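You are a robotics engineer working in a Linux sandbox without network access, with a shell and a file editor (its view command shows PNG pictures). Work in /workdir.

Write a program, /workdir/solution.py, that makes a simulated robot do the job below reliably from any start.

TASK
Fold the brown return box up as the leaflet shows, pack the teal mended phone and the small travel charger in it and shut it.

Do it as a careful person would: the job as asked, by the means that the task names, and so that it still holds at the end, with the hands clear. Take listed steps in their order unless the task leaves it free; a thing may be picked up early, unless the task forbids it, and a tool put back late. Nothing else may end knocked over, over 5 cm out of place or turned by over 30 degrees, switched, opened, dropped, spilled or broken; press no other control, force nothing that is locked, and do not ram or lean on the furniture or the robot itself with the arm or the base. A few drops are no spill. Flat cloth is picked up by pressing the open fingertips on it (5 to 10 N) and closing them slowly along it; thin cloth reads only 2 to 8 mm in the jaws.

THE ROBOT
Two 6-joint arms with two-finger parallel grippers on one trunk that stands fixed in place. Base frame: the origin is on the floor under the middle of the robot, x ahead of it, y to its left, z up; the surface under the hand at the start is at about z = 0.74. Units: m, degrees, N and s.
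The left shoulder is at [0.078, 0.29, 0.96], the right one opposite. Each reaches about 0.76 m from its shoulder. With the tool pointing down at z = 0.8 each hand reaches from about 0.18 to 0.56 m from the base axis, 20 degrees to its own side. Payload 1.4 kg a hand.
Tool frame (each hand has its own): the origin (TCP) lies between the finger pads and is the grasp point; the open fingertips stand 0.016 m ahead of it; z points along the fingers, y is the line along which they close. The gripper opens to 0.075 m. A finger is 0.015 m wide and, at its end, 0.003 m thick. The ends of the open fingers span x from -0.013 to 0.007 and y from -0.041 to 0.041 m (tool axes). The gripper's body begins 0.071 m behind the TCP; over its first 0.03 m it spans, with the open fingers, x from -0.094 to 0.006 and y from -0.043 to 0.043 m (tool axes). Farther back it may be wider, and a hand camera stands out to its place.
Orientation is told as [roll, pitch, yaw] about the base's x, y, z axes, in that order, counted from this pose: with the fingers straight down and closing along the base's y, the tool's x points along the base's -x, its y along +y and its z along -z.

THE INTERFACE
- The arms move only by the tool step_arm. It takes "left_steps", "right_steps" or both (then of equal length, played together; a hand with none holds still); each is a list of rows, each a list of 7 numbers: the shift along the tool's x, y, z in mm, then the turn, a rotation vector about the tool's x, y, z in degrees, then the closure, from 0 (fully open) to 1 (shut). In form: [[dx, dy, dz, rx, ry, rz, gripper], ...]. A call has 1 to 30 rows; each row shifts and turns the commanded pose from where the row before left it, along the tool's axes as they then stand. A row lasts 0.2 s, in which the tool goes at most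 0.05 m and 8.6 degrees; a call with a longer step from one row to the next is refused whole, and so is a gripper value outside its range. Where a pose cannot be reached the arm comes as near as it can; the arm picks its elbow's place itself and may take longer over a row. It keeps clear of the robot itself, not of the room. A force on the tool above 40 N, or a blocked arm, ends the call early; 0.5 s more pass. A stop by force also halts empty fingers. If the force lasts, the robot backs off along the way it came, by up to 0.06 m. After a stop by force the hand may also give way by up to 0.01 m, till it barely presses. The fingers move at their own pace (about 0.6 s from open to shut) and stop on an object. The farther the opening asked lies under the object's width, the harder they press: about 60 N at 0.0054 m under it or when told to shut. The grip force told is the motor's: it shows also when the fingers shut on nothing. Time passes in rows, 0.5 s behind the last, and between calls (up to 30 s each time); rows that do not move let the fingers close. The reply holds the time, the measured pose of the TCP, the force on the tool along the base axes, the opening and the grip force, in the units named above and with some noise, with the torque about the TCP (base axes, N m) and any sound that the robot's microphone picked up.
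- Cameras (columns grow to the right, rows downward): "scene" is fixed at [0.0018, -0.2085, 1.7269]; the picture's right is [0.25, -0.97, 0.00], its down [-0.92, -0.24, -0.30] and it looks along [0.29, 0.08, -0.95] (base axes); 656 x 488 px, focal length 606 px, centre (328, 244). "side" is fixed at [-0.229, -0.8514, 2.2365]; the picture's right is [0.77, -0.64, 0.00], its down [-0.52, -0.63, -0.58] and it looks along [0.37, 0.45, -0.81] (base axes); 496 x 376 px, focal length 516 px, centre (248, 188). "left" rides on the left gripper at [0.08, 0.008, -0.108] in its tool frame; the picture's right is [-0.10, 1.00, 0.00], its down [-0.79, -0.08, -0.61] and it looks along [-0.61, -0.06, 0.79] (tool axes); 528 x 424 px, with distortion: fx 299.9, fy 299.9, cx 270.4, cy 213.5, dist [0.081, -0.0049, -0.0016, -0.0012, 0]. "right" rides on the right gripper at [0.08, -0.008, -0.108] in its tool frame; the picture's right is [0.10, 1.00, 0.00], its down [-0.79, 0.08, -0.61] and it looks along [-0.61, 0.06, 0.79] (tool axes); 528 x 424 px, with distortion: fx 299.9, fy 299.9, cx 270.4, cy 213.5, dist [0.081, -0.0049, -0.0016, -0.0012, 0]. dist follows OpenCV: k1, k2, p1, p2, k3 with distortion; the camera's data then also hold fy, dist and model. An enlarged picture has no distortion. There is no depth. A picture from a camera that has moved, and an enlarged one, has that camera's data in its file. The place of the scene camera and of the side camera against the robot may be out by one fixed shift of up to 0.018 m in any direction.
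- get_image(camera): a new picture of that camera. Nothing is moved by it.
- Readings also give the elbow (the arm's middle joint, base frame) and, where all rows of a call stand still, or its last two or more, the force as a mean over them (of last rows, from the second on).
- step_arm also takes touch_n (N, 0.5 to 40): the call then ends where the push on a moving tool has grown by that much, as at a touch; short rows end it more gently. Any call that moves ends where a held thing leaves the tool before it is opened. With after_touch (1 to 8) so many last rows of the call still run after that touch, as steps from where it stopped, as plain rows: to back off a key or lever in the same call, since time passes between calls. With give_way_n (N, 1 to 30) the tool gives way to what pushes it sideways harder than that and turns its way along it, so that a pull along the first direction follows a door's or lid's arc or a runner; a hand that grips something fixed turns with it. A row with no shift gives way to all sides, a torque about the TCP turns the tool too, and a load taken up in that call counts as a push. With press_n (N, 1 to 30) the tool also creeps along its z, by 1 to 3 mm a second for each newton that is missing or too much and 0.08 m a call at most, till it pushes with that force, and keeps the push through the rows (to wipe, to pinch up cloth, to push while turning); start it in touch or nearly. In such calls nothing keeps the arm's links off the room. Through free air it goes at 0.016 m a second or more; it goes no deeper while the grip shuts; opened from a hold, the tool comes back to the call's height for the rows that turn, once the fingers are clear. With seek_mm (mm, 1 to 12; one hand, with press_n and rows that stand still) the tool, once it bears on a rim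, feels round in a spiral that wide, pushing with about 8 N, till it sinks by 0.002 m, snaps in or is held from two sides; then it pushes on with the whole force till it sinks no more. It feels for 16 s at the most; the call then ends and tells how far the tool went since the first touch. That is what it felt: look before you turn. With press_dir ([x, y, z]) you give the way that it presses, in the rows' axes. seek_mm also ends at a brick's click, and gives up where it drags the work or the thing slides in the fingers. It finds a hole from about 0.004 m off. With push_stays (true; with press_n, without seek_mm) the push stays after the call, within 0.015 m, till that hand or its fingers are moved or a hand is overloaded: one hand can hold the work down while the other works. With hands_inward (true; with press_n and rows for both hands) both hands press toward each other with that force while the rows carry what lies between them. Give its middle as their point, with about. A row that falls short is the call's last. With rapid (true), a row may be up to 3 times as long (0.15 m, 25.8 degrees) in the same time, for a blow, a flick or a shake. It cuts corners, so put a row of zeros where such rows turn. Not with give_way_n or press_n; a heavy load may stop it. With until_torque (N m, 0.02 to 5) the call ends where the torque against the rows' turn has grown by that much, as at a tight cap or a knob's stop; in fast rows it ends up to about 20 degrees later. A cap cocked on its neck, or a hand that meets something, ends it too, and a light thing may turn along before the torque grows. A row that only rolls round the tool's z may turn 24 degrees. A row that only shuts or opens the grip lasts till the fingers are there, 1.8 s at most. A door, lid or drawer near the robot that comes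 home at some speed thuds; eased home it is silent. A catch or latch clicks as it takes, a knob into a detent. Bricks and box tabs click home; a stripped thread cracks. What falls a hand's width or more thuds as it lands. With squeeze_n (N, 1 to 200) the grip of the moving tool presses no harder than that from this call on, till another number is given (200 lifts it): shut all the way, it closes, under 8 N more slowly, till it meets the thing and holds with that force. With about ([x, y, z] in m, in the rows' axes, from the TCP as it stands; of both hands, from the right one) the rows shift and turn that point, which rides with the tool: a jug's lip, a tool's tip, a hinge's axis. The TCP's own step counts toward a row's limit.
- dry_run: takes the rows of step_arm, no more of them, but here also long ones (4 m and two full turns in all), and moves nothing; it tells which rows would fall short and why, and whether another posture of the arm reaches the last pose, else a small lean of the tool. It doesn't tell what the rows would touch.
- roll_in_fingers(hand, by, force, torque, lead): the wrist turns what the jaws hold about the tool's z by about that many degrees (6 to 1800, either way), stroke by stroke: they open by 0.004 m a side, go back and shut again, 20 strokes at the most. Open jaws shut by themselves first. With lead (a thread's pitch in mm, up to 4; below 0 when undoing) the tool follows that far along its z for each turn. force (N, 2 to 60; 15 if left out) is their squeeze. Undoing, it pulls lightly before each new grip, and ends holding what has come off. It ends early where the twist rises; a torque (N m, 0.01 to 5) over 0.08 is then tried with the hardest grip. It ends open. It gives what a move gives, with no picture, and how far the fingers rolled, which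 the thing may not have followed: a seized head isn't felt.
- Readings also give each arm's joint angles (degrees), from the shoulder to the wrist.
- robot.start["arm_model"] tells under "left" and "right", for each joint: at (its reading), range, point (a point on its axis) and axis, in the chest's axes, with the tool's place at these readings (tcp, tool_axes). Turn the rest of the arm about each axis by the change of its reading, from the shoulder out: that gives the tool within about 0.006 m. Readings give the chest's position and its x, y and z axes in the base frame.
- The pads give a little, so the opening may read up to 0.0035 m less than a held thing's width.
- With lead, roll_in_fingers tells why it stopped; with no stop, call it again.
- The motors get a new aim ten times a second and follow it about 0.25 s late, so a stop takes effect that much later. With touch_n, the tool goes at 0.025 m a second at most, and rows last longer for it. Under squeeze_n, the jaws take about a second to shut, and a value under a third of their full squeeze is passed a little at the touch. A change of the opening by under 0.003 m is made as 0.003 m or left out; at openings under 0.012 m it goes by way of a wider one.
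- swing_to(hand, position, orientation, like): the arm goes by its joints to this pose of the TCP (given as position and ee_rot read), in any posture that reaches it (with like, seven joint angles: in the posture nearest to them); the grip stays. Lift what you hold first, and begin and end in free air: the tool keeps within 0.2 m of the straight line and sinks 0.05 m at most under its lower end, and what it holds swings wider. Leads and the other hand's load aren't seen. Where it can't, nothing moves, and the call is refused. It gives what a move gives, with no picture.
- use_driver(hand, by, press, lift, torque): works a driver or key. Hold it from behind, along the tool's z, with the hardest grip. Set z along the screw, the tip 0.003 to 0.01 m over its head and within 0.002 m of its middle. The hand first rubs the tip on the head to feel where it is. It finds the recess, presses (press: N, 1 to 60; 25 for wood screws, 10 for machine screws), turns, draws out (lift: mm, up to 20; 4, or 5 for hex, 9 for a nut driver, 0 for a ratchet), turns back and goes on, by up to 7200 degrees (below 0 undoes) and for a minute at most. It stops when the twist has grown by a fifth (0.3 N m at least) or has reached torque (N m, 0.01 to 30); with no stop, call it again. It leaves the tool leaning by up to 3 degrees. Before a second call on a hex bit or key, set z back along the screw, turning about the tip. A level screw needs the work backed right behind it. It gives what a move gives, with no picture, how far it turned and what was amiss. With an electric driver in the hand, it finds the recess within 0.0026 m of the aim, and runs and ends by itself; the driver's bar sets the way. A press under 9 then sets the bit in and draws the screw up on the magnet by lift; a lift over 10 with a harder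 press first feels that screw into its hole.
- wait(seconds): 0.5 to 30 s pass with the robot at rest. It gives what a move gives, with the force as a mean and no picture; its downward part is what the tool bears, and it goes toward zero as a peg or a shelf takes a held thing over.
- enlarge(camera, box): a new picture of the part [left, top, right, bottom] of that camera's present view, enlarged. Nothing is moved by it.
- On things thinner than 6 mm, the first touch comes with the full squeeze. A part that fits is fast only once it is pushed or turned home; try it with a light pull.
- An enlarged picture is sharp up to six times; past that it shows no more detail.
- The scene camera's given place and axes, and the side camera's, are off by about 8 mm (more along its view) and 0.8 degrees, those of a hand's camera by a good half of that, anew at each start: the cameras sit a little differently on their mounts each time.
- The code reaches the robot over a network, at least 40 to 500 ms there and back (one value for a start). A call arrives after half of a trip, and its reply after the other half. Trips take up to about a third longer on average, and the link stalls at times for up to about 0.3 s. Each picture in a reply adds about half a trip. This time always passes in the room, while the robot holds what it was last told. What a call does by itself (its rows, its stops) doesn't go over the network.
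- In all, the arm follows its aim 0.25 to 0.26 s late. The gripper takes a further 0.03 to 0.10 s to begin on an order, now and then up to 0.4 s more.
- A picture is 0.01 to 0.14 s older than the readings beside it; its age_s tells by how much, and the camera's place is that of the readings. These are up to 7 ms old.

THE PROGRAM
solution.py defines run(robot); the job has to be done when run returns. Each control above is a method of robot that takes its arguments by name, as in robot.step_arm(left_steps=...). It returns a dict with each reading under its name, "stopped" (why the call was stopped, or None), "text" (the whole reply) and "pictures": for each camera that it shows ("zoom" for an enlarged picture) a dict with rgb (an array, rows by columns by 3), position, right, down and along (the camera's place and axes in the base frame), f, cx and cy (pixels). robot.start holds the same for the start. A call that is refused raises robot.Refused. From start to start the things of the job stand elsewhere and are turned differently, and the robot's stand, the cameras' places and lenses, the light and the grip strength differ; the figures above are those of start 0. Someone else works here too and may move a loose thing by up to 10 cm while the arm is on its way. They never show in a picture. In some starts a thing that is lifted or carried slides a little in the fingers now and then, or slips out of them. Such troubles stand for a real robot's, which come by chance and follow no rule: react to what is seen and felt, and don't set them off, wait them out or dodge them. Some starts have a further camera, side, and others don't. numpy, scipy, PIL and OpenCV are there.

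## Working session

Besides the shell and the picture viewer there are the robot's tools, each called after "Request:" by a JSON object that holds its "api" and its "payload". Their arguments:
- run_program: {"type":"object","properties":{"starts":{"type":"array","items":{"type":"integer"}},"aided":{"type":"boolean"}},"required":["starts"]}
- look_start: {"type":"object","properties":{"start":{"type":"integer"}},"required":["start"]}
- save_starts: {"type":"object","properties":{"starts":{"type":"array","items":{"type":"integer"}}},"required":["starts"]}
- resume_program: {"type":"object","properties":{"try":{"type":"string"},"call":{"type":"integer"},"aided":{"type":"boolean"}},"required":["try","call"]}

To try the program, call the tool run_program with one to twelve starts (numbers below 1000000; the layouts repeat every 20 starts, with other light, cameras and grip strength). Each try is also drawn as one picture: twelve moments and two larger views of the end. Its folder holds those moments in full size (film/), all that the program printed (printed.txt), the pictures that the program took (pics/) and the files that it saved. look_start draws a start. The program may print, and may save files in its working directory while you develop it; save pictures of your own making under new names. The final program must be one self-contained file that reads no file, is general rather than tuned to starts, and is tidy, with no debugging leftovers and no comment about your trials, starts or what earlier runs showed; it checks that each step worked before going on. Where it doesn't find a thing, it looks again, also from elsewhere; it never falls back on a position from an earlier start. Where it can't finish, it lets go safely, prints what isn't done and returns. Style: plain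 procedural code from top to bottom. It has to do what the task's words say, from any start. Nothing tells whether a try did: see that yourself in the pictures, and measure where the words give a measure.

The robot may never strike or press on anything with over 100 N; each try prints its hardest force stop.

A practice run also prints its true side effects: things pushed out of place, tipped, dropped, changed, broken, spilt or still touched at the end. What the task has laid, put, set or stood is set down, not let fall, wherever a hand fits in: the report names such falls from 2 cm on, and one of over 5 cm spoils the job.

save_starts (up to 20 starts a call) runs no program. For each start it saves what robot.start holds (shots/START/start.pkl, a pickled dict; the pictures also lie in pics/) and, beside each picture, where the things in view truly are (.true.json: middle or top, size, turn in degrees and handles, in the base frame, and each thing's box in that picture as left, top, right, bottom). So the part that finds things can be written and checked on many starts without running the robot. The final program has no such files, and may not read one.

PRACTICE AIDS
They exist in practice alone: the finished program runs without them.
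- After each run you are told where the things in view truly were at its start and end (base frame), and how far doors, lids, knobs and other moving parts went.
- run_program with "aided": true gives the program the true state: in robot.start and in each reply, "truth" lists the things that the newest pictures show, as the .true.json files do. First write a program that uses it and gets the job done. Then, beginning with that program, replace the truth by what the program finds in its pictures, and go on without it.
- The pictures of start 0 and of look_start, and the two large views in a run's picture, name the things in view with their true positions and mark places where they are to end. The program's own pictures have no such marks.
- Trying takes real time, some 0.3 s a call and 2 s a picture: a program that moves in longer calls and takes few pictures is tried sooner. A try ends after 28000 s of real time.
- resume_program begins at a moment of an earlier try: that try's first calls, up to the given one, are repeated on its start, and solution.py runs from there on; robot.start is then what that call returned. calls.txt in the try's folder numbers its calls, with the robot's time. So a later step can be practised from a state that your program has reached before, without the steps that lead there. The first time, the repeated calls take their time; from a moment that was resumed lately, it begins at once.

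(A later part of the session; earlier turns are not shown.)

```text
truly, at the end (base frame, m): brown return box middle [0.349, 0.106, 0.747], turned -7.0 degrees; teal mended phone middle [0.352, 0.128, 0.757], turned 174.0 degrees; brown return box inside top [0.349, 0.108, 0.749], turned -7.0 degrees; small travel charger middle [0.318, -0.254, 0.757], turned -95.0 degrees; brown return box lid flap middle [0.37, 0.28, 0.859], turned to 64.3 degrees (shut 90.0, open 0.0); brown return box left lid wing middle [0.288, 0.243, 0.82], turned to 91.6 degrees (shut 90.0, open 0.0); brown return box lid middle [0.365, 0.241, 0.807], turned to 4.5 degrees (shut 90.0, open 0.0); brown return box right lid wing middle [0.439, 0.225, 0.82], turned to 96.5 degrees (shut 90.0, open 0.0); brown return box left back ear middle [0.296, 0.169, 0.767], turned to 94.0 degrees (shut 90.0, open 0.0); brown return box back wall middle [0.358, 0.183, 0.759], turned to 36.2 degrees (shut 90.0, open 0.0); brown return box left side middle [0.268, 0.116, 0.767], turned to 88.4 degrees (shut 90.0, open 0.0); brown return box right back ear middle [0.415, 0.157, 0.767], turned to 90.0 degrees (shut 90.0, open 0.0)
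truly, parts that move: brown return box left lid wing turns from 90 (shut) to 0 (open) degrees: 0 at the start, 0 to 172 on the way, 91.6 at the end; brown return box lid flap turns from 90 (shut) to 0 (open) degrees: 0 at the start, 0 to 113.2 on the way, 64.3 at the end; brown return box lid turns from 90 (shut) to 0 (open) degrees: 0 at the start, -0.6 to 18.3 on the way, 4.5 at the end; brown return box left back ear turns from 90 (shut) to 0 (open) degrees: 0 at the start, -6.9 to 171.8 on the way, 94 at the end; brown return box back wall turns from 90 (shut) to 0 (open) degrees: -0 at the start, -1.2 to 89.7 on the way, 36.2 at the end; brown return box right lid wing turns from 90 (shut) to 0 (open) degrees: 0 at the start, 0 to 164.4 on the way, 96.5 at the end; brown return box left side turns from 90 (shut) to 0 (open) degrees: 0 at the start, 0 to 138.2 on the way, 88.4 at the end; brown return box right back ear turns from 90 (shut) to 0 (open) degrees: 0 at the start, -7.5 to 167.6 on the way, 90 at the end
cal [(7, 8), (7, 12)] edge 0.192 1 0.195
40 thebox 467,89,120
58 board' 424,124,92
102 firsts 425,128,93 Lside 71
f 2.8 r 58 f 5.6 c 0 168 second 426,129,91 Rside 81(81)
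188 thebox 379,122,4 ERR [-0.4  2.6  0.1]
292 theear 378,123,4 ERR [-0.6  2.1 -0.9] LfrE 80 LbkE 94(95) RfrE 81 RbkE 90(91)
f 3.9 f 3.9 >> 372 click, click p 4 386 frontw 380,129,4
408 thebox 348,19,2
452 backwa 346,16,2 bk 30(40!) lid 18(6!)
f 4.2 r 58 f 2.1 c 1 521 lid'sf m95/100 346,23,1 ERR [-1.8  4.4 -0.5] bk 42(37) lid 0(4) flap 52(64!) LbkE 99(94) RbkE 76
543 thebox 481,64,89 ERR [-2.9 -0.3 -0.5] flap 52(64!) RbkE 92(90)
f 4.9 [ the other arm] r 50 f 2.1 c 1 618 leftwi 486,69,92 flap 52(64!) Lwing 95 RbkE 90(90)
f 2.8 r 58 f 4.2 c 2 696 rightw 489,67,90 flap 52(64!) Rwing 93(97)
720 thebox 353,109,-6 flap 52(64!)
Could not pack the phone this time: the phone is not to be seen
779 thepho 353,108,-6 flap 52(64!)
Could not pack the phone this time: the phone is not to be seen
798 thepho 353,109,-6 flap 52(64!)
Could not pack the phone this time: the phone is not to be seen
817 thepho 353,109,-6 flap 52(64!)
Could not pack the phone this time: the phone is not to be seen
836 thepho 353,109,-6 flap 52(64!)
Could not pack the phone this time: the phone is not to be seen
855 thepho 353,109,-6 flap 52(64!)
Stopped: could not pack the phone. Not done: pack the phone, pack the charger, shut the lid.

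start 54: the program ran to its end; ended at 1269 s after 889 calls; force stops 0; side effects: none; picture: runs/171_start54/film.png
truly, at the start (base frame, m): brown return box middle [0.516, 0.102, 0.747], turned 113.0 degrees; teal mended phone middle [0.485, -0.292, 0.754], turned -117.0 degrees; brown return box inside top [0.515, 0.102, 0.749], turned 113.0 degrees; small travel charger middle [0.33, -0.169, 0.757], turned 27.0 degrees; brown return box right back ear middle [0.403, 0.164, 0.747], turned to 0.0 degrees (shut 90.0, open 0.0); brown return box right side middle [0.477, 0.196, 0.747], turned to 0.0 degrees (shut 90.0, open 0.0); brown return box right lid wing middle [0.334, 0.125, 0.747], turned to 0.0 degrees (shut 90.0, open 0.0); brown return box right front ear middle [0.553, 0.227, 0.747], turned to -0.0 degrees (shut 90.0, open 0.0)
truly, at the end (base frame, m): brown return box middle [0.361, 0.118, 0.747], turned -7.0 degrees; teal mended phone middle [0.366, 0.14, 0.757], turned 173.0 degrees; brown return box inside top [0.362, 0.12, 0.749], turned -7.0 degrees; small travel charger middle [0.368, 0.092, 0.76], turned -7.0 degrees; brown return box left back ear middle [0.31, 0.183, 0.767], turned to 89.6 degrees (shut 90.0, open 0.0); brown return box back wall middle [0.369, 0.18, 0.767], turned to 86.8 degrees (shut 90.0, open 0.0); brown return box left lid wing middle [0.286, 0.132, 0.771], turned to 91.2 degrees (shut 90.0, open 0.0); brown return box left side middle [0.28, 0.128, 0.767], turned to 89.7 degrees (shut 90.0, open 0.0); brown return box lid middle [0.362, 0.125, 0.786], turned to 94.0 degrees (shut 90.0, open 0.0); brown return box right back ear middle [0.427, 0.169, 0.767], turned to 89.4 degrees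 (shut 90.0, open 0.0); brown return box left front ear middle [0.298, 0.067, 0.767], turned to 89.5 degrees (shut 90.0, open 0.0)
truly, parts that move: brown return box right back ear turns from 90 (shut) to 0 (open) degrees: 0 at the start, -4.8 to 167.6 on the way, 89.4 at the end; brown return box right side turns from 90 (shut) to 0 (open) degrees: 0 at the start, -2.8 to 136.7 on the way, 89.6 at the end; brown return box right lid wing turns from 90 (shut) to 0 (open) degrees: 0 at the start, 0 to 165.2 on the way, 92.1 at the end; brown return box right front ear turns from 90 (shut) to 0 (open) degrees: -0 at the start, -4.8 to 147.8 on the way, 89.5 at the end; brown return box back wall turns from 90 (shut) to 0 (open) degrees: -0 at the start, -1.4 to 90.8 on the way, 86.8 at the end; brown return box lid turns from 90 (shut) to 0 (open) degrees: 0 at the start, -0.7 to 94 on the way, 94 at the end; brown return box left back ear turns from 90 (shut) to 0 (open) degrees: 0 at the start, 0 to 172 on the way, 89.6 at the end; brown return box front wall turns from 90 (shut) to 0 (open) degrees: -0 at the start, -1.3 to 91.6 on the way, 89.4 at the end
cal [(7, 7), (7, 12)] edge 0.186 4 0.256
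40 thebox 509,101,113
58 board' 426,108,96 ERR [-2.2 -1.3  0.8]
105 firsts 429,119,98 Lside 70
f 2.1 r 58 f 5.6 c -3 171 second 433,114,97 Rside 78(80)
194 thebox 385,116,7
301 theear 386,120,7 LfrE 80 LbkE 96(97) RfrE 79 RbkE 90(91)
f 3.2 f 3.2 p 0 >> 393 click, click p 4 407 frontw 392,144,8
429 thebox 358,11,4 ERR [-0.2 -1.7  0.6]
470 backwa 357,6,4 ERR [-0.6 -4.   0.4] bk 32 lid 18(8!)
f 4.2 r 58 f 3.5 c 0 542 lid'sf 357,10,4 lid 14(6!) flap 50(67!)
565 thebox 484,63,90 lid 14(6!) flap 50(67!)
f 5.6 [ the other arm] r 50 f 1.4 c 0 638 leftwi 487,68,92 lid 14(6!) flap 50(67!) Lwing 90
f 5.6 r 58 f 4.2 c 0 714 rightw 490,64,90 lid 24(6!) flap 50(67!) Rwing 92(93)
738 thebox 354,105,-7 ERR [-1.4 -1.8 -0.3] bk 24(38!) lid 24(6!) flap 54(67!)
781 thepho 354,106,-7 bk 24(38!) lid 24(6!) flap 54(67!)
820 thecha 354,106,-7 bk 24(38!) lid 24(6!) flap 54(67!)
z -2 889 thelid 354,118,-7 bk 88(87) lid 92(94) flap 86
The box is folded, packed and shut.

start 55: the program ran to its end; ended at 1206 s after 884 calls; force stops 0; side effects: none; picture: runs/171_start55/film.png
truly, at the start (base frame, m): brown return box middle [0.448, 0.102, 0.747], turned -93.0 degrees; teal mended phone middle [0.437, -0.17, 0.754], turned 100.0 degrees; brown return box inside top [0.45, 0.102, 0.749], turned -93.0 degrees; small travel charger middle [0.356, -0.198, 0.757], turned -155.0 degrees; brown return box right front ear middle [0.361, 0.005, 0.747], turned to -0.0 degrees (shut 90.0, open 0.0); black work board middle [0.453, -0.149, 0.743], turned -90.0 degrees; brown return box right side middle [0.444, 0.001, 0.747], turned to 0.0 degrees (shut 90.0, open 0.0); brown return box inner wall middle [0.322, 0.108, 0.747], turned to 0.0 degrees (shut 90.0, open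 0.0); brown return box wall top middle [0.344, 0.107, 0.747], turned to 0.0 degrees (shut 90.0, open 0.0); brown return box front wall middle [0.367, 0.106, 0.747], turned to -0.0 degrees (shut 90.0, open 0.0); brown return box right back ear middle [0.524, -0.002, 0.747], turned to 0.0 degrees (shut 90.0, open 0.0); brown return box left front ear middle [0.371, 0.207, 0.747], turned to -0.0 degrees (shut 90.0, open 0.0); leaflet middle [0.612, -0.294, 0.879], turned -90.0 degrees; brown return box left side middle [0.453, 0.203, 0.747], turned to -0.0 degrees (shut 90.0, open 0.0); brown return box back wall middle [0.529, 0.099, 0.747], turned to -0.0 degrees (shut 90.0, open 0.0); brown return box right lid wing middle [0.604, 0.004, 0.747], turned to 0.0 degrees (shut 90.0, open 0.0)
truly, at the end (base frame, m): brown return box middle [0.347, 0.111, 0.747], turned -6.0 degrees; teal mended phone middle [0.352, 0.136, 0.757], turned -6.0 degrees; brown return box inside top [0.347, 0.113, 0.749], turned -6.0 degrees; small travel charger middle [0.336, 0.088, 0.76], turned 175.0 degrees; brown return box left back ear middle [0.294, 0.176, 0.767], turned to 89.7 degrees (shut 90.0, open 0.0); brown return box back wall middle [0.354, 0.173, 0.767], turned to 87.0 degrees (shut 90.0, open 0.0); brown return box left lid wing middle [0.271, 0.125, 0.769], turned to 90.2 degrees (shut 90.0, open 0.0); brown return box left side middle [0.266, 0.12, 0.767], turned to 89.7 degrees (shut 90.0, open 0.0); brown return box right back ear middle [0.412, 0.163, 0.767], turned to 89.6 degrees (shut 90.0, open 0.0); brown return box lid middle [0.348, 0.118, 0.784], turned to 95.7 degrees (shut 90.0, open 0.0); leaflet middle [0.612, -0.293, 0.879], turned -90.0 degrees
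truly, parts that move: brown return box right front ear turns from 90 (shut) to 0 (open) degrees: -0 at the start, -1.3 to 148.9 on the way, 89.5 at the end; brown return box right side turns from 90 (shut) to 0 (open) degrees: 0 at the start, 0 to 134.6 on the way, 89.7 at the end; brown return box inner wall turns from 90 (shut) to 0 (open) degrees: 0 at the start, 0 to 109 on the way, 99.5 at the end; brown return box wall top turns from 90 (shut) to 0 (open) degrees: 0 at the start, -0.2 to 98 on the way, 79.2 at the end; brown return box front wall turns from 90 (shut) to 0 (open) degrees: -0 at the start, -1.6 to 91.7 on the way, 89.3 at the end; brown return box right back ear turns from 90 (shut) to 0 (open) degrees: 0 at the start, -1.3 to 167.8 on the way, 89.6 at the end; brown return box left front ear turns from 90 (shut) to 0 (open) degrees: -0 at the start, -3.4 to 152.8 on the way, 89.5 at the end; brown return box left side turns from 90 (shut) to 0 (open) degrees: -0 at the start, -1.7 to 136 on the way, 89.7 at the end
cal [(7, 8), (7, 14)] edge 0.193 0 0.193
40 thebox 450,104,-92
58 board' 380,120,-94
105 firsts 383,126,-94 Rside 69
f 1.4 r 58 f 3.5 c -6 170 second 394,117,-92 Lside 79(79)
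195 thebox 387,122,0
300 theear 388,123,1 LfrE 82 LbkE 95(95) RfrE 79 RbkE 91(90)
f 2.5 f 2.5 p 0 >> 390 click, click p 2 404 frontw 387,134,1
423 thebox 345,19,1
467 backwa 344,14,1 bk 42(42)
f 3.5 r 58 f 1.4 c 0 536 lid'sf 344,16,0 flap 56(62)
558 thebox 479,63,90 ERR [-2.1 -0.9 -0.5]
f 4.9 [ the other arm] r 50 f 2.1 c 1 635 leftwi 483,66,92 flap 52(62!) Lwing 89
f 4.2 r 58 f 2.1 c 1 710 rightw 486,63,90 flap 51(62!) Rwing 94(92)
734 thebox 350,110,-6
778 thepho 350,110,-6
818 thecha 350,110,-6
z 1 884 thelid 349,114,-6 bk 88(87) lid 92(96) flap 86
The box is folded, packed and shut.

start 56: the program ran to its end; ended at 1460 s after 918 calls; force stops 0; side effects: none; picture: runs/171_start56/film.png
truly, at the start (base frame, m): brown return box middle [0.427, 0.083, 0.747], turned -48.0 degrees; teal mended phone middle [0.303, -0.234, 0.754], turned 26.0 degrees; brown return box inside top [0.428, 0.084, 0.749], turned -48.0 degrees; small travel charger middle [0.311, -0.324, 0.757], turned 176.0 degrees; black work board middle [0.479, -0.204, 0.743], turned -91.0 degrees; brown return box right front ear middle [0.432, -0.048, 0.747], turned to -0.0 degrees (shut 90.0, open 0.0); leaflet middle [0.634, -0.353, 0.879], turned -91.0 degrees; brown return box inner wall middle [0.332, -0.002, 0.747], turned to 0.0 degrees (shut 90.0, open 0.0); brown return box wall top middle [0.349, 0.013, 0.747], turned to 0.0 degrees (shut 90.0, open 0.0); brown return box left back ear middle [0.42, 0.212, 0.747], turned to 0.0 degrees (shut 90.0, open 0.0); brown return box left lid wing middle [0.485, 0.257, 0.747], turned to 0.0 degrees (shut 90.0, open 0.0); brown return box front wall middle [0.366, 0.029, 0.747], turned to -0.0 degrees (shut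 90.0, open 0.0); brown return box right side middle [0.494, 0.007, 0.747], turned to -0.0 degrees (shut 90.0, open 0.0); brown return box left side middle [0.359, 0.158, 0.747], turned to 0.0 degrees (shut 90.0, open 0.0); brown return box left front ear middle [0.298, 0.103, 0.747], turned to 0.0 degrees (shut 90.0, open 0.0); brown return box lid middle [0.544, 0.187, 0.747], turned to -0.0 degrees (shut 90.0, open 0.0)
truly, at the end (base frame, m): brown return box middle [0.345, 0.083, 0.747], turned -7.0 degrees; teal mended phone middle [0.346, 0.105, 0.757], turned -7.0 degrees; brown return box inside top [0.345, 0.084, 0.749], turned -7.0 degrees; small travel charger middle [0.336, 0.06, 0.76], turned 173.0 degrees; brown return box left back ear middle [0.293, 0.148, 0.767], turned to 89.6 degrees (shut 90.0, open 0.0); brown return box back wall middle [0.352, 0.145, 0.767], turned to 86.9 degrees (shut 90.0, open 0.0); brown return box left lid wing middle [0.269, 0.097, 0.77], turned to 88.8 degrees (shut 90.0, open 0.0); brown return box left side middle [0.264, 0.092, 0.767], turned to 89.7 degrees (shut 90.0, open 0.0); black work board middle [0.479, -0.203, 0.743], turned -91.0 degrees; brown return box right back ear middle [0.41, 0.134, 0.766], turned to 89.3 degrees (shut 90.0, open 0.0); brown return box lid middle [0.346, 0.09, 0.784], turned to 95.0 degrees (shut 90.0, open 0.0); leaflet middle [0.634, -0.352, 0.879], turned -91.0 degrees
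truly, parts that move: brown return box right front ear turns from 90 (shut) to 0 (open) degrees: -0 at the start, -2.9 to 155.7 on the way, 89.5 at the end; brown return box inner wall turns from 90 (shut) to 0 (open) degrees: 0 at the start, 0 to 109.6 on the way, 97.6 at the end; brown return box wall top turns from 90 (shut) to 0 (open) degrees: 0 at the start, -0.2 to 98.2 on the way, 81.2 at the end; brown return box left back ear turns from 90 (shut) to 0 (open) degrees: 0 at the start, -4 to 167.7 on the way, 89.6 at the end; brown return box left lid wing turns from 90 (shut) to 0 (open) degrees: 0 at the start, 0 to 160.9 on the way, 88.8 at the end; brown return box front wall turns from 90 (shut) to 0 (open) degrees: -0 at the start, -1.2 to 91.7 on the way, 89.3 at the end; brown return box right side turns from 90 (shut) to 0 (open) degrees: -0 at the start, -0 to 135.9 on the way, 91 at the end; brown return box left side turns from 90 (shut) to 0 (open) degrees: 0 at the start, -1.6 to 136.3 on the way, 89.7 at the end
cal [(7, 6), (7, 8)] edge 0.133 -2 0.228
40 thebox 427,77,-49
62 board' 364,59,-92
108 firsts 369,64,-93 Rside 72
f 1.4 r 58 f 4.9 c -8 169 second 378,53,-92 Lside 80(80)
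192 thebox 387,60,-3
304 theear 388,62,-3 LfrE 85 LbkE 91(92) RfrE 85 RbkE 92
f 3.9 f 3.9 p 0 p 8 >> 422 click, click p 4 436 frontw 387,66,-3
458 thebox 342,-41,-2
497 backwa 338,-44,-2 ERR [ 0.4 -1.8  0.6] bk 43
f 2.8 r 58 f 2.8 c 0 568 lid'sf 338,-42,-2 flap 61(65)
590 thebox 474,2,90
f 3.5 r 58 f 4.2 c 1 667 leftwi 477,7,93 Lwing 90(90)
f 4.2 r 58 f 5.6 c -2 751 rightw 480,-0,91 Rwing 95(97)
775 thebox 345,67,-7
813 thepho 345,67,-7
849 thecha 345,67,-7
z -2 918 thelid 345,77,-7 bk 86(87) lid 92(95) flap 86
The box is folded, packed and shut.

start 57: the program ran to its end; ended at 1340 s after 891 calls; force stops 0; side effects: none; picture: runs/171_start57/film.png
truly, at the start (base frame, m): brown return box middle [0.465, 0.187, 0.747], turned -169.0 degrees; teal mended phone middle [0.519, -0.172, 0.754], turned 147.0 degrees; brown return box inside top [0.465, 0.185, 0.749], turned -169.0 degrees; small travel charger middle [0.391, -0.178, 0.757], turned 164.0 degrees; brown return box right front ear middle [0.35, 0.248, 0.747], turned to -0.0 degrees (shut 90.0, open 0.0); brown return box inner wall middle [0.441, 0.311, 0.747], turned to -0.0 degrees (shut 90.0, open 0.0); brown return box wall top middle [0.445, 0.289, 0.747], turned to -0.0 degrees (shut 90.0, open 0.0); brown return box front wall middle [0.45, 0.266, 0.747], turned to -0.0 degrees (shut 90.0, open 0.0); brown return box right side middle [0.366, 0.167, 0.747], turned to -0.0 degrees (shut 90.0, open 0.0); brown return box left front ear middle [0.548, 0.287, 0.747], turned to -0.0 degrees (shut 90.0, open 0.0)
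truly, at the end (base frame, m): brown return box middle [0.362, 0.123, 0.747], turned -7.0 degrees; teal mended phone middle [0.362, 0.145, 0.757], turned 174.0 degrees; brown return box inside top [0.362, 0.125, 0.749], turned -7.0 degrees; small travel charger middle [0.352, 0.099, 0.76], turned 173.0 degrees; brown return box left back ear middle [0.311, 0.188, 0.766], turned to 89.7 degrees (shut 90.0, open 0.0); brown return box back wall middle [0.37, 0.185, 0.767], turned to 87.0 degrees (shut 90.0, open 0.0); brown return box left lid wing middle [0.287, 0.138, 0.77], turned to 90.8 degrees (shut 90.0, open 0.0); brown return box left side middle [0.282, 0.133, 0.767], turned to 91.9 degrees (shut 90.0, open 0.0); brown return box lid middle [0.363, 0.13, 0.784], turned to 95.5 degrees (shut 90.0, open 0.0); brown return box right back ear middle [0.428, 0.174, 0.767], turned to 89.5 degrees (shut 90.0, open 0.0); brown return box left front ear middle [0.299, 0.072, 0.766], turned to 89.5 degrees (shut 90.0, open 0.0)
truly, parts that move: brown return box right front ear turns from 90 (shut) to 0 (open) degrees: -0 at the start, -6.3 to 150.2 on the way, 89.5 at the end; brown return box inner wall turns from 90 (shut) to 0 (open) degrees: -0 at the start, -0 to 109.3 on the way, 99.1 at the end; brown return box wall top turns from 90 (shut) to 0 (open) degrees: -0 at the start, -0.2 to 98 on the way, 79.6 at the end; brown return box front wall turns from 90 (shut) to 0 (open) degrees: -0 at the start, -1.5 to 91.8 on the way, 89.3 at the end; brown return box right side turns from 90 (shut) to 0 (open) degrees: -0 at the start, -0 to 137.7 on the way, 89.7 at the end; brown return box left front ear turns from 90 (shut) to 0 (open) degrees: -0 at the start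, -0.1 to 146.4 on the way, 89.5 at the end; brown return box right back ear turns from 90 (shut) to 0 (open) degrees: 0 at the start, -6.3 to 168.3 on the way, 89.5 at the end; brown return box back wall turns from 90 (shut) to 0 (open) degrees: -0 at the start, -1.5 to 90.8 on the way, 87 at the end
cal [(7, 8), (7, 6)] edge 0.239 0 0.297
40 thebox 452,186,-169
62 board' 383,212,-83
80 board' 371,179,-91
123 firsts 373,185,-92 Rside 72(71)
f 2.1 r 58 f 2.1 c -4 184 second 382,177,-90 Lside 76(75)
207 thebox 384,169,-1 ERR [-1.8  0.6  0.1]
312 theear 386,172,-0 LfrE 78(80) LbkE 93(94) RfrE 78 RbkE 94(93)
f 2.5 f 2.5 >> 395 click, click p 4 409 frontw 385,183,0
431 thebox 342,64,-0
474 backwa 342,65,0 bk 43(42)
f 4.9 r 58 f 1.4 c 0 542 lid'sf 342,67,-0 flap 63(63)
565 thebox 485,110,90
f 6.3 [ the other arm] r 50 f 1.4 c 0 639 leftwi 490,115,92 Lwing 89
f 6.3 r 58 f 2.1 c 1 712 rightw 493,112,90 Rwing 89(88)
739 thebox 350,109,-7
781 thepho 350,109,-7
822 thecha 350,109,-7
z 0 891 thelid 349,123,-7 bk 88(87) lid 92(96) flap 86
The box is folded, packed and shut.

start 58: the program ran to its end; ended at 1359 s after 909 calls; force stops 0; side effects: none; picture: runs/171_start58/film.png
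truly, at the start (base frame, m): brown return box middle [0.426, 0.084, 0.747], turned -26.0 degrees; teal mended phone middle [0.462, -0.308, 0.754], turned -12.0 degrees; brown return box inside top [0.426, 0.086, 0.749], turned -26.0 degrees; small travel charger middle [0.44, -0.213, 0.757], turned -26.0 degrees; brown return box left front ear middle [0.299, 0.054, 0.747], turned to 0.0 degrees (shut 90.0, open 0.0); brown return box left side middle [0.335, 0.128, 0.747], turned to 0.0 degrees (shut 90.0, open 0.0); brown return box front wall middle [0.39, 0.011, 0.747], turned to -0.0 degrees (shut 90.0, open 0.0); brown return box wall top middle [0.38, -0.01, 0.747], turned to -0.0 degrees (shut 90.0, open 0.0); brown return box left back ear middle [0.37, 0.2, 0.747], turned to 0.0 degrees (shut 90.0, open 0.0); brown return box inner wall middle [0.37, -0.03, 0.747], turned to 0.0 degrees (shut 90.0, open 0.0); brown return box back wall middle [0.461, 0.157, 0.747], turned to 0.0 degrees (shut 90.0, open 0.0); brown return box right front ear middle [0.48, -0.034, 0.747], turned to -0.0 degrees (shut 90.0, open 0.0); brown return box left lid wing middle [0.413, 0.267, 0.747], turned to 0.0 degrees (shut 90.0, open 0.0); brown return box right side middle [0.517, 0.04, 0.747], turned to -0.0 degrees (shut 90.0, open 0.0); brown return box lid middle [0.494, 0.226, 0.747], turned to -0.0 degrees (shut 90.0, open 0.0); brown return box right back ear middle [0.551, 0.113, 0.747], turned to 0.0 degrees (shut 90.0, open 0.0)
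truly, at the end (base frame, m): brown return box middle [0.344, 0.101, 0.747], turned -8.0 degrees; teal mended phone middle [0.345, 0.13, 0.757], turned -8.0 degrees; brown return box inside top [0.345, 0.103, 0.749], turned -8.0 degrees; small travel charger middle [0.35, 0.078, 0.76], turned -8.0 degrees; brown return box left back ear middle [0.293, 0.167, 0.767], turned to 90.0 degrees (shut 90.0, open 0.0); brown return box back wall middle [0.353, 0.164, 0.767], turned to 86.9 degrees (shut 90.0, open 0.0); brown return box left lid wing middle [0.269, 0.117, 0.771], turned to 90.5 degrees (shut 90.0, open 0.0); brown return box left side middle [0.263, 0.112, 0.767], turned to 89.7 degrees (shut 90.0, open 0.0); brown return box lid middle [0.345, 0.108, 0.785], turned to 94.6 degrees (shut 90.0, open 0.0); brown return box right back ear middle [0.41, 0.151, 0.766], turned to 90.3 degrees (shut 90.0, open 0.0)
truly, parts that move: brown return box left front ear turns from 90 (shut) to 0 (open) degrees: 0 at the start, -8.1 to 151.3 on the way, 89.5 at the end; brown return box left side turns from 90 (shut) to 0 (open) degrees: 0 at the start, -1.6 to 138.2 on the way, 89.7 at the end; brown return box front wall turns from 90 (shut) to 0 (open) degrees: -0 at the start, -1.2 to 91.7 on the way, 89.4 at the end; brown return box wall top turns from 90 (shut) to 0 (open) degrees: -0 at the start, -0.2 to 98.2 on the way, 79.2 at the end; brown return box left back ear turns from 90 (shut) to 0 (open) degrees: 0 at the start, -8.1 to 168.3 on the way, 90 at the end; brown return box inner wall turns from 90 (shut) to 0 (open) degrees: 0 at the start, 0 to 109 on the way, 99.5 at the end; brown return box back wall turns from 90 (shut) to 0 (open) degrees: 0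 at the start, -1 to 90.8 on the way, 86.9 at the end; brown return box right front ear turns from 90 (shut) to 0 (open) degrees: -0 at the start, -2.1 to 156.8 on the way, 89.5 at the end
cal [(7, 4), (7, 8)] edge 0.161 5 0.261
40 thebox 432,85,-26
58 board' 392,83,-84
105 firsts 396,89,-85 Rside 72
f 1.4 r 58 f 5.6 c -5 167 second 404,83,-83 Lside 80(81)
193 thebox 396,89,-10
213 thebox 391,89,5
323 theear 391,88,5 LfrE 83 LbkE 92(93) RfrE 85 RbkE 91(92)
f 3.2 f 3.2 >> 410 click, click p 4 STOP press_tab:1763/lock_fron row 4 (left hand): the held thing left the tool; the comman
425 frontw 389,94,5
444 thebox 361,-19,5
487 backwa 359,-21,5 bk 43
f 5.6 r 58 f 4.2 c 1 561 lid'sf 359,-20,5 flap 56(63)
583 thebox 486,36,90 ERR [-0.2 -2.2 -0.3]
f 4.2 [ the other arm] r 50 f 0.7 c 1 655 leftwi 490,41,93 ERR [-0.1 -1.7 -0.3] Lwing 91
f 6.3 r 58 f 4.9 c 1 738 rightw 494,37,90 Rwing 96(94)
760 thebox 355,90,-7 flap 54(63!)
802 thepho 356,90,-7 flap 54(63!)
840 thecha 356,90,-7 flap 54(63!)
z -2 909 thelid 351,104,-8 bk 89(87) lid 92(95) flap 86
The box is folded, packed and shut.

start 59: the program ran to its end; ended at 1310 s after 895 calls; force stops 0; side effects: none; picture: runs/171_start59/film.png
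truly, at the start (base frame, m): brown return box middle [0.487, 0.169, 0.747], turned -20.0 degrees; teal mended phone middle [0.529, -0.157, 0.754], turned 62.0 degrees; brown return box inside top [0.488, 0.17, 0.749], turned -20.0 degrees; small travel charger middle [0.493, -0.052, 0.757], turned 148.0 degrees; brown return box left lid wing middle [0.455, 0.35, 0.747], turned to 0.0 degrees (shut 90.0, open 0.0); brown return box left back ear middle [0.419, 0.278, 0.747], turned to 0.0 degrees (shut 90.0, open 0.0); brown return box lid flap middle [0.564, 0.384, 0.747], turned to -0.0 degrees (shut 90.0, open 0.0); brown return box lid middle [0.54, 0.317, 0.747], turned to -0.0 degrees (shut 90.0, open 0.0); brown return box left side middle [0.392, 0.203, 0.747], turned to 0.0 degrees (shut 90.0, open 0.0); brown return box back wall middle [0.515, 0.245, 0.747], turned to 0.0 degrees (shut 90.0, open 0.0); brown return box right lid wing middle [0.627, 0.289, 0.747], turned to 0.0 degrees (shut 90.0, open 0.0)
truly, at the end (base frame, m): brown return box middle [0.382, 0.116, 0.747], turned -8.0 degrees; teal mended phone middle [0.387, 0.135, 0.757], turned -5.0 degrees; brown return box inside top [0.383, 0.118, 0.749], turned -8.0 degrees; small travel charger middle [0.371, 0.095, 0.76], turned 172.0 degrees; brown return box left back ear middle [0.331, 0.182, 0.767], turned to 89.2 degrees (shut 90.0, open 0.0); brown return box back wall middle [0.391, 0.178, 0.767], turned to 86.7 degrees (shut 90.0, open 0.0); brown return box left lid wing middle [0.306, 0.131, 0.772], turned to 88.6 degrees (shut 90.0, open 0.0); brown return box left side middle [0.301, 0.127, 0.767], turned to 89.6 degrees (shut 90.0, open 0.0); brown return box lid middle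 [0.383, 0.123, 0.786], turned to 93.4 degrees (shut 90.0, open 0.0); brown return box right back ear middle [0.449, 0.166, 0.767], turned to 89.2 degrees (shut 90.0, open 0.0)
truly, parts that move: brown return box left lid wing turns from 90 (shut) to 0 (open) degrees: 0 at the start, 0 to 167.8 on the way, 88.6 at the end; brown return box left back ear turns from 90 (shut) to 0 (open) degrees: 0 at the start, -2.4 to 168.2 on the way, 89.2 at the end; brown return box lid flap turns from 90 (shut) to 0 (open) degrees: -0 at the start, -0 to 117.9 on the way, 85.8 at the end; brown return box lid turns from 90 (shut) to 0 (open) degrees: -0 at the start, -0.8 to 94.3 on the way, 93.4 at the end; brown return box left side turns from 90 (shut) to 0 (open) degrees: 0 at the start, -1.8 to 135.6 on the way, 89.6 at the end; brown return box back wall turns from 90 (shut) to 0 (open) degrees: 0 at the start, -1.6 to 90.7 on the way, 86.7 at the end; brown return box right lid wing turns from 90 (shut) to 0 (open) degrees: 0 at the start, 0 to 172 on the way, 90.2 at the end; brown return box left front ear turns from 90 (shut) to 0 (open) degrees: 0 at the start, -2.4 to 147.4 on the way, 89.5 at the end
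cal [(7, 0), (7, 10)] edge 0.312 -3 0.343
40 thebox 483,172,-19
60 board' 399,233,-94
104 firsts 400,238,-94 Rside 73(73)
f 2.1 r 58 f 4.2 c -1 165 second 404,235,-94 Lside 78(79)
188 thebox 387,175,-4
blocked l[136 -91  20] w14 F[1 0 0] box+3+2-0t0 | LfrE 81, Lside 76, Rside 71 
off fold_ear:1563/fold_ears [ 8.4 -4.3 10.3] [-23.3  71.9  35.   71.4  22.   68.1] [ 0.1 -2.1  2.4 -0.6 -0.6 -0. ] [ 0.  -0.2  2.9 -1.   0.1 -0.2] 0.012
Could not fold in the ears this time: something is in the way of the left hand
288 theear 389,179,-4 LfrE 80(81) LbkE 90(91) RbkE 92(92)
320 theear 389,179,-4 RfrE 80
f 6.7 f 6.7 >> 408 click, click p 4 422 frontw 389,184,-4
442 thebox 376,93,-3
486 backwa 376,87,-4 bk 44(42)
f 4.9 r 58 f 0.0 c 1 550 lid'sf 376,89,-4 flap 52(57)
573 thebox 522,133,89 ERR [-1.6  0.2 -0.6]
f 6.3 r 50 f 2.8 c 0 649 leftwi 527,138,92 Lwing 88
f 5.6 r 58 f 1.4 c 2 725 rightw 530,136,90 Rwing 92(92)
749 thebox 380,111,-7
789 thepho 380,111,-7
826 thecha 380,111,-7
z 0 895 thelid 379,118,-7 bk 88(87) lid 92(93) flap 86
The box is folded, packed and shut.

start 60: the program ran to its end; ended at 1373 s after 960 calls; force stops 0; side effects: none; picture: runs/171_start60/film.png
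truly, at the start (base frame, m): brown return box middle [0.461, 0.104, 0.747], turned 41.0 degrees; teal mended phone middle [0.468, -0.189, 0.754], turned 89.0 degrees; brown return box inside top [0.459, 0.105, 0.749], turned 41.0 degrees; small travel charger middle [0.251, -0.179, 0.757], turned -36.0 degrees; brown return box left lid wing middle [0.287, 0.165, 0.747], turned to 0.0 degrees (shut 90.0, open 0.0); brown return box left back ear middle [0.332, 0.099, 0.747], turned to 0.0 degrees (shut 90.0, open 0.0); brown return box lid middle [0.358, 0.223, 0.747], turned to -0.0 degrees (shut 90.0, open 0.0); brown return box back wall middle [0.407, 0.165, 0.747], turned to -0.0 degrees (shut 90.0, open 0.0); brown return box left side middle [0.384, 0.038, 0.747], turned to -0.0 degrees (shut 90.0, open 0.0); brown return box lid flap middle [0.311, 0.277, 0.747], turned to -0.0 degrees (shut 90.0, open 0.0); brown return box right lid wing middle [0.425, 0.284, 0.747], turned to 0.0 degrees (shut 90.0, open 0.0); brown return box right back ear middle [0.484, 0.231, 0.747], turned to 0.0 degrees (shut 90.0, open 0.0); brown return box left front ear middle [0.438, -0.025, 0.747], turned to -0.0 degrees (shut 90.0, open 0.0); brown return box front wall middle [0.514, 0.042, 0.747], turned to -0.0 degrees (shut 90.0, open 0.0); brown return box right side middle [0.537, 0.17, 0.747], turned to 0.0 degrees (shut 90.0, open 0.0); brown return box wall top middle [0.529, 0.025, 0.747], turned to 0.0 degrees (shut 90.0, open 0.0)
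truly, at the end (base frame, m): brown return box middle [0.348, 0.123, 0.747], turned -7.0 degrees; teal mended phone middle [0.353, 0.146, 0.757], turned -7.0 degrees; brown return box inside top [0.348, 0.124, 0.749], turned -7.0 degrees; small travel charger middle [0.351, 0.098, 0.76], turned -7.0 degrees; brown return box left back ear middle [0.296, 0.188, 0.767], turned to 89.4 degrees (shut 90.0, open 0.0); brown return box back wall middle [0.356, 0.185, 0.767], turned to 86.9 degrees (shut 90.0, open 0.0); brown return box left lid wing middle [0.272, 0.137, 0.77], turned to 88.8 degrees (shut 90.0, open 0.0); brown return box left side middle [0.267, 0.133, 0.767], turned to 89.7 degrees (shut 90.0, open 0.0); brown return box lid middle [0.349, 0.13, 0.784], turned to 95.3 degrees (shut 90.0, open 0.0); brown return box left front ear middle [0.284, 0.072, 0.767], turned to 89.5 degrees (shut 90.0, open 0.0); brown return box right lid wing middle [0.425, 0.118, 0.77], turned to 90.5 degrees (shut 90.0, open 0.0); leaflet middle [0.617, -0.301, 0.879], turned -93.0 degrees
truly, parts that move: brown return box left lid wing turns from 90 (shut) to 0 (open) degrees: 0 at the start, 0 to 168.5 on the way, 88.8 at the end; brown return box left back ear turns from 90 (shut) to 0 (open) degrees: 0 at the start, -5.6 to 170.5 on the way, 89.4 at the end; brown return box lid turns from 90 (shut) to 0 (open) degrees: -0 at the start, -0.6 to 95.3 on the way, 95.3 at the end; brown return box back wall turns from 90 (shut) to 0 (open) degrees: -0 at the start, -1.2 to 90.9 on the way, 86.9 at the end; brown return box left side turns from 90 (shut) to 0 (open) degrees: -0 at the start, -0 to 137.5 on the way, 89.7 at the end; brown return box lid flap turns from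 90 (shut) to 0 (open) degrees: -0 at the start, -0 to 112.1 on the way, 84.1 at the end; brown return box right lid wing turns from 90 (shut) to 0 (open) degrees: 0 at the start, 0 to 161 on the way, 90.5 at the end; brown return box right back ear turns from 90 (shut) to 0 (open) degrees: 0 at the start, -5.6 to 167 on the way, 89.3 at the end
cal [(7, 4), (7, 14)] edge 0.201 -2 0.215
40 thebox 454,109,41
58 board' 458,108,43
76 board' 417,125,89
122 firsts 418,129,89 Lside 71
f 2.1 r 58 f 4.2 c -1 193 second 421,125,87 ERR [-1.4 -1.8 -0.3] Rside 78(80)
216 thebox 374,134,0
[e robot's body] blocked l[141 -96  18] w14 F[ 0  0 -2] box+2+2+0t0 | LfrE 83, Lside 67, Rside 81 
off fold_ear:1563/fold_ears [17.1 -8.5  4.8] [-26.7  70.2  37.9  64.   24.2  62.6] [ 0.2 -2.4  0.6 -0.6  0.3  0.1] [-0.1  0.1  1.1  2.9  0.  -0.1] 0.012
Could not fold in the ears this time: something is in the way of the left hand
319 theear 375,136,0 LfrE 80(83) LbkE 94(93) RbkE 92(90)
355 theear 375,136,1 RfrE 79
f 1.8 f 1.8 >> 432 click, click p 5 446 frontw 374,144,1
464 thebox 334,29,-2
506 backwa 332,24,-2 bk 36(42) lid 12(4!)
f 4.2 r 58 f 0.7 c 1 574 lid'sf 333,25,-3 bk 32(39!) lid 12(2!) flap 60(61)
596 thebox 470,66,90 lid 12(2!)
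f 4.2 [ the other arm] r 50 f 2.8 c -2 670 leftwi 474,72,93 Lwing 86
f 7.0 r 58 f 0.7 c 2 748 rightw 479,68,90 Rwing 92(92)
772 thebox 343,113,-6
815 thepho 343,113,-6
[e robot's body] [e robot's body] [e robot's body] [e robot's body] [e robot's body] [e robot's body] [e robot's body] [e robot's body] 892 thecha 343,113,-6
z -1 960 thelid 341,126,-6 bk 88(87) lid 92(95) flap 86
The box is folded, packed and shut.

start 61: the program ran to its end; ended at 1246 s after 876 calls; force stops 0; side effects: none; picture: runs/171_start61/film.png
truly, at the start (base frame, m): brown return box middle [0.468, 0.18, 0.747], turned -55.0 degrees; teal mended phone middle [0.472, -0.236, 0.754], turned 148.0 degrees; brown return box inside top [0.469, 0.181, 0.749], turned -55.0 degrees; small travel charger middle [0.416, -0.12, 0.757], turned -45.0 degrees; brown return box left back ear middle [0.476, 0.309, 0.747], turned to 0.0 degrees (shut 90.0, open 0.0); brown return box left side middle [0.41, 0.263, 0.747], turned to -0.0 degrees (shut 90.0, open 0.0); brown return box left lid wing middle [0.546, 0.346, 0.747], turned to 0.0 degrees (shut 90.0, open 0.0); brown return box left front ear middle [0.342, 0.215, 0.747], turned to -0.0 degrees (shut 90.0, open 0.0); brown return box right front ear middle [0.458, 0.05, 0.747], turned to -0.0 degrees (shut 90.0, open 0.0); brown return box inner wall middle [0.364, 0.107, 0.747], turned to 0.0 degrees (shut 90.0, open 0.0); black work board middle [0.559, -0.1, 0.743], turned -90.0 degrees; brown return box wall top middle [0.382, 0.12, 0.747], turned to 0.0 degrees (shut 90.0, open 0.0); brown return box front wall middle [0.401, 0.133, 0.747], turned to -0.0 degrees (shut 90.0, open 0.0); brown return box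 back wall middle [0.534, 0.227, 0.747], turned to -0.0 degrees (shut 90.0, open 0.0); brown return box lid middle [0.596, 0.27, 0.747], turned to -0.0 degrees (shut 90.0, open 0.0); brown return box right side middle [0.526, 0.097, 0.747], turned to 0.0 degrees (shut 90.0, open 0.0)
truly, at the end (base frame, m): brown return box middle [0.351, 0.13, 0.747], turned -7.0 degrees; teal mended phone middle [0.356, 0.155, 0.757], turned 173.0 degrees; brown return box inside top [0.351, 0.131, 0.749], turned -7.0 degrees; small travel charger middle [0.34, 0.108, 0.76], turned 173.0 degrees; brown return box left back ear middle [0.3, 0.195, 0.766], turned to 89.8 degrees (shut 90.0, open 0.0); brown return box back wall middle [0.359, 0.192, 0.767], turned to 86.9 degrees (shut 90.0, open 0.0); brown return box left lid wing middle [0.275, 0.145, 0.77], turned to 88.6 degrees (shut 90.0, open 0.0); brown return box left side middle [0.271, 0.14, 0.767], turned to 91.6 degrees (shut 90.0, open 0.0); brown return box lid middle [0.352, 0.137, 0.784], turned to 95.2 degrees (shut 90.0, open 0.0); brown return box right back ear middle [0.417, 0.18, 0.767], turned to 89.3 degrees (shut 90.0, open 0.0); brown return box left front ear middle [0.288, 0.079, 0.766], turned to 89.5 degrees (shut 90.0, open 0.0); brown return box right lid wing middle [0.427, 0.125, 0.77], turned to 93.6 degrees (shut 90.0, open 0.0); brown return box wall top middle [0.344, 0.072, 0.787], turned to 78.9 degrees (shut 90.0, open 0.0); brown return box right side middle [0.432, 0.119, 0.767], turned to 89.7 degrees (shut 90.0, open 0.0)
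truly, parts that move: brown return box left back ear turns from 90 (shut) to 0 (open) degrees: 0 at the start, 0 to 168.2 on the way, 89.8 at the end; brown return box left side turns from 90 (shut) to 0 (open) degrees: -0 at the start, -3.7 to 129.5 on the way, 91.6 at the end; brown return box left lid wing turns from 90 (shut) to 0 (open) degrees: 0 at the start, 0 to 166.6 on the way, 88.6 at the end; brown return box left front ear turns from 90 (shut) to 0 (open) degrees: -0 at the start, -0 to 151 on the way, 89.5 at the end; brown return box right front ear turns from 90 (shut) to 0 (open) degrees: -0 at the start, -9.7 to 151.7 on the way, 89.5 at the end; brown return box inner wall turns from 90 (shut) to 0 (open) degrees: 0 at the start, 0 to 109 on the way, 99.9 at the end; brown return box wall top turns from 90 (shut) to 0 (open) degrees: 0 at the start, -0.2 to 98 on the way, 78.9 at the end; brown return box front wall turns from 90 (shut) to 0 (open) degrees: -0 at the start, -1.4 to 91.7 on the way, 89.4 at the end
cal [(7, 6), (7, 10)] edge 0.242 -1 0.29
40 thebox 460,179,-55
62 board' 368,158,-97
102 firsts 372,164,-97 Rside 73
f 1.4 r 58 f 2.8 c -3 162 second m94/100 379,155,-96 Lside 72(73)
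186 thebox 384,173,-1
285 theear 384,176,-1 LfrE 81(83) LbkE 91(91) RfrE 80 RbkE 92(92)
f 2.5 f 2.5 >> 367 click, click p 2 381 frontw 385,184,-1
403 thebox m87/100 342,69,-0
404 thebox m82/100 342,69,-0
411 thebox m89/100 341,69,-0
453 backwa m83/100 341,65,-0 bk 44(42)
454 backwa m81/100 340,66,-0 bk 44(42)
461 backwa m88/100 340,67,-1 bk 36(42) lid 12(4!)
f 4.2 r 58 f 0.0 c 0 526 lid'sf m90/100 340,67,-2 bk 31(39!) lid 12(2!) flap 61(56)
548 thebox 479,113,90 bk 31(39!) lid 12(2!)
f 4.9 [ the other arm] r 50 f 2.8 c -1 614 leftwi 482,119,92 Lwing 88
f 6.3 r 58 f 5.6 c 0 694 rightw 485,115,91 Rwing 93(95)
718 thebox m86/100 346,111,-6
719 thebox m86/100 346,111,-6
720 thebox m91/100 346,111,-6
764 thepho m88/100 346,111,-6
806 thecha m90/100 346,111,-6
z -1 876 thelid m88/100 342,129,-8 bk 88(87) lid 92(95) flap 86
The box is folded, packed and shut.

start 64: the program ran to its end; ended at 1678 s after 875 calls; force stops 0; side effects: none; picture: runs/171_start64/film.png
truly, at the start (base frame, m): brown return box middle [0.497, 0.166, 0.747], turned 90.0 degrees; teal mended phone middle [0.49, -0.159, 0.754], turned -164.0 degrees; brown return box inside top [0.495, 0.166, 0.749], turned 90.0 degrees; small travel charger middle [0.297, -0.114, 0.757], turned -117.0 degrees; brown return box right lid wing middle [0.337, 0.257, 0.747], turned to 0.0 degrees (shut 90.0, open 0.0); brown return box right back ear middle [0.416, 0.267, 0.747], turned to 0.0 degrees (shut 90.0, open 0.0); brown return box lid flap middle [0.268, 0.165, 0.747], turned to 0.0 degrees (shut 90.0, open 0.0); brown return box right side middle [0.496, 0.267, 0.747], turned to -0.0 degrees (shut 90.0, open 0.0); brown return box lid middle [0.339, 0.165, 0.747], turned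 to 0.0 degrees (shut 90.0, open 0.0); brown return box back wall middle [0.415, 0.166, 0.747], turned to 0.0 degrees (shut 90.0, open 0.0); leaflet middle [0.668, -0.245, 0.879], turned -90.0 degrees
truly, at the end (base frame, m): brown return box middle [0.342, 0.122, 0.747], turned -7.0 degrees; teal mended phone middle [0.349, 0.146, 0.757], turned 172.0 degrees; brown return box inside top [0.342, 0.124, 0.749], turned -7.0 degrees; small travel charger middle [0.328, 0.099, 0.76], turned 173.0 degrees; brown return box left back ear middle [0.291, 0.187, 0.766], turned to 91.3 degrees (shut 90.0, open 0.0); brown return box back wall middle [0.35, 0.184, 0.767], turned to 87.2 degrees (shut 90.0, open 0.0); brown return box left lid wing middle [0.266, 0.137, 0.77], turned to 91.2 degrees (shut 90.0, open 0.0); brown return box left side middle [0.262, 0.132, 0.767], turned to 91.4 degrees (shut 90.0, open 0.0); brown return box lid middle [0.343, 0.129, 0.784], turned to 95.5 degrees (shut 90.0, open 0.0); brown return box right back ear middle [0.408, 0.172, 0.767], turned to 90.9 degrees (shut 90.0, open 0.0); brown return box left front ear middle [0.278, 0.071, 0.766], turned to 89.5 degrees (shut 90.0, open 0.0); brown return box right lid wing middle [0.419, 0.117, 0.77], turned to 90.8 degrees (shut 90.0, open 0.0)
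truly, parts that move: brown return box right lid wing turns from 90 (shut) to 0 (open) degrees: 0 at the start, 0 to 169.8 on the way, 90.8 at the end; brown return box right back ear turns from 90 (shut) to 0 (open) degrees: 0 at the start, -3.8 to 167.3 on the way, 90.9 at the end; brown return box lid flap turns from 90 (shut) to 0 (open) degrees: 0 at the start, 0 to 111.3 on the way, 82.1 at the end; brown return box right side turns from 90 (shut) to 0 (open) degrees: -0 at the start, -2.9 to 136 on the way, 89.7 at the end; brown return box lid turns from 90 (shut) to 0 (open) degrees: 0 at the start, -0.5 to 95.5 on the way, 95.5 at the end; brown return box back wall turns from 90 (shut) to 0 (open) degrees: 0 at the start, -1 to 90.9 on the way, 87.2 at the end; brown return box left back ear turns from 90 (shut) to 0 (open) degrees: 0 at the start, -3.5 to 167.6 on the way, 91.3 at the end; brown return box left lid wing turns from 90 (shut) to 0 (open) degrees: 0 at the start, 0 to 170.4 on the way, 91.2 at the end
cal [(7, 8), (7, 14)] edge 0.243 -1 0.248
40 thebox 496,167,90
58 board' m94/96 425,167,96 ERR [-1.6  0.7  0. ]
102 firsts m94/97 426,172,97 Lside 74
f 1.4 r 58 f 3.5 c 0 163 second m94/99 431,171,96 Rside 78(80)
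186 thebox 377,172,0
298 theear 379,176,1 Lside 68(69) LfrE 86(88) LbkE 93(93) RfrE 83 RbkE 93(94)
f 3.2 f 3.2 >> 382 click, click p 6 STOP press_tab:1763/lock_fron row 4 (left hand): the held thing left the tool; the comman
397 frontw 376,184,1
418 thebox 341,71,-1
462 backwa 338,68,-2 bk 43(42)
f 2.8 [ the other arm] r 50 f 0.0 c 1 529 lid'sf 337,75,-3 ERR [-1.   2.6  0.3] flap 103(60!)
552 thebox 475,114,91 flap 103(60!)
f 4.9 [ the other arm] [ the other arm] r 42 f 2.1 c 0 626 leftwi 480,120,93 flap 103(60!) Lwing 90
f 2.1 r 58 f 2.1 c 1 697 rightw 482,118,92 flap 103(60!) Rwing 90(92)
721 thebox 346,109,-6 flap 102(60!)
760 thepho 346,110,-6 flap 103(60!)
charger 0.06 [-11.6 -62.2   0. ] -0.33
805 thecha 346,110,-6 flap 103(60!)
z 0 875 thelid 341,124,-8 bk 86(87) lid 92(96) flap 86
The box is folded, packed and shut.
```

```bash
cd /workdir && ls runs/171_start53/pics | tail -60 | tr '\n' ' '; sed -n 755,782p runs/171_start53/calls.txt | cut -c1-140; cat w/t81.py
```

```text
825_right.json 825_right.png 835_zoom.json 835_zoom.png 836_zoom.json 836_zoom.png 837_zoom.json 837_zoom.png 839_right.json 839_right.png 841_right.json 841_right.png 843_right.json 843_right.png 845_right.json 845_right.png 854_zoom.json 854_zoom.png 855_zoom.json 855_zoom.png 856_zoom.json 856_zoom.png 858_right.json 858_right.png 860_right.json 860_right.png 862_right.json 862_right.png 864_right.json 864_right.png 873_zoom.json 873_zoom.png 874_zoom.json 874_zoom.png 875_zoom.json 875_zoom.png 877_right.json 877_right.png 879_right.json 879_right.png 881_right.json 881_right.png 883_right.json 883_right.png 893_zoom.json 893_zoom.png 894_zoom.json 894_zoom.png 895_zoom.json 895_zoom.png 897_right.json 897_right.png 899_right.json 899_right.png 901_right.json 901_right.png 903_right.json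 903_right.png 912_zoom.json 912_zoom.png 755 1148.3 s step_arm
756 1149.8 s step_arm
757 1151.7 s step_arm
758 1153.3 s step_arm
759 1158.5 s step_arm
760 1159.3 s swing_to
761 1159.5 s enlarge
762 1159.9 s enlarge
763 1162.5 s step_arm
764 1162.6 s get_image
765 1164.6 s step_arm
766 1164.7 s get_image
767 1167.0 s step_arm
768 1167.1 s get_image
769 1169.2 s step_arm
770 1169.3 s get_image
771 1170.8 s step_arm
772 1172.0 s step_arm
773 1174.1 s step_arm
774 1175.0 s step_arm
775 1175.8 s step_arm
776 1179.5 s step_arm
777 1180.4 s swing_to
778 1181.2 s swing_to
779 1181.4 s enlarge
780 1182.7 s enlarge
781 1183.2 s enlarge
782 1185.7 s step_arm
import sys,pickle,glob,re
sys.path.insert(0,'/workdir')
from solution import *
for f in sorted(glob.glob('/workdir/runs/16[34]_*/p_[0-9]*_*.pkl')):
    m=re.search(r'start(\d+)/p_(\d+)_(phone|charger).pkl',f)
    if not m: continue
    p,t,s=pickle.load(open(f,'rb')); S.update(s); name=m[3]
    T=[v for k,v in t.items() if name in k]
    if not T: print(m[1],m[2],name,'no truth'); continue
    c=carry(S['gauge'],T[0]['centre'])
    found=sorted(blobs(name,p),key=lambda x:x[0])
    good=[x for x in found if norm(x[1][:2,3]-c[:2])<0.02]
    bad=[x for x in found if norm(x[1][:2,3]-c[:2])>=0.02]
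    if not good or bad and bad[0][0]<0.45 or good[0][0]>0.2:
        print(m[1],m[2],name,'good',(round(good[0][0],2),(good[0][1][:2,3]-c[:2])*1000) if good else None,'bad',(round(bad[0][0],2),bad[0][1][:2,3]*1000,round(norm(bad[0][1][:2,3]-c[:2])*1000)) if bad else None, np.array([v['centre'] for k,v in t.items() if 'leaf' in k]).ravel()*1000)
```

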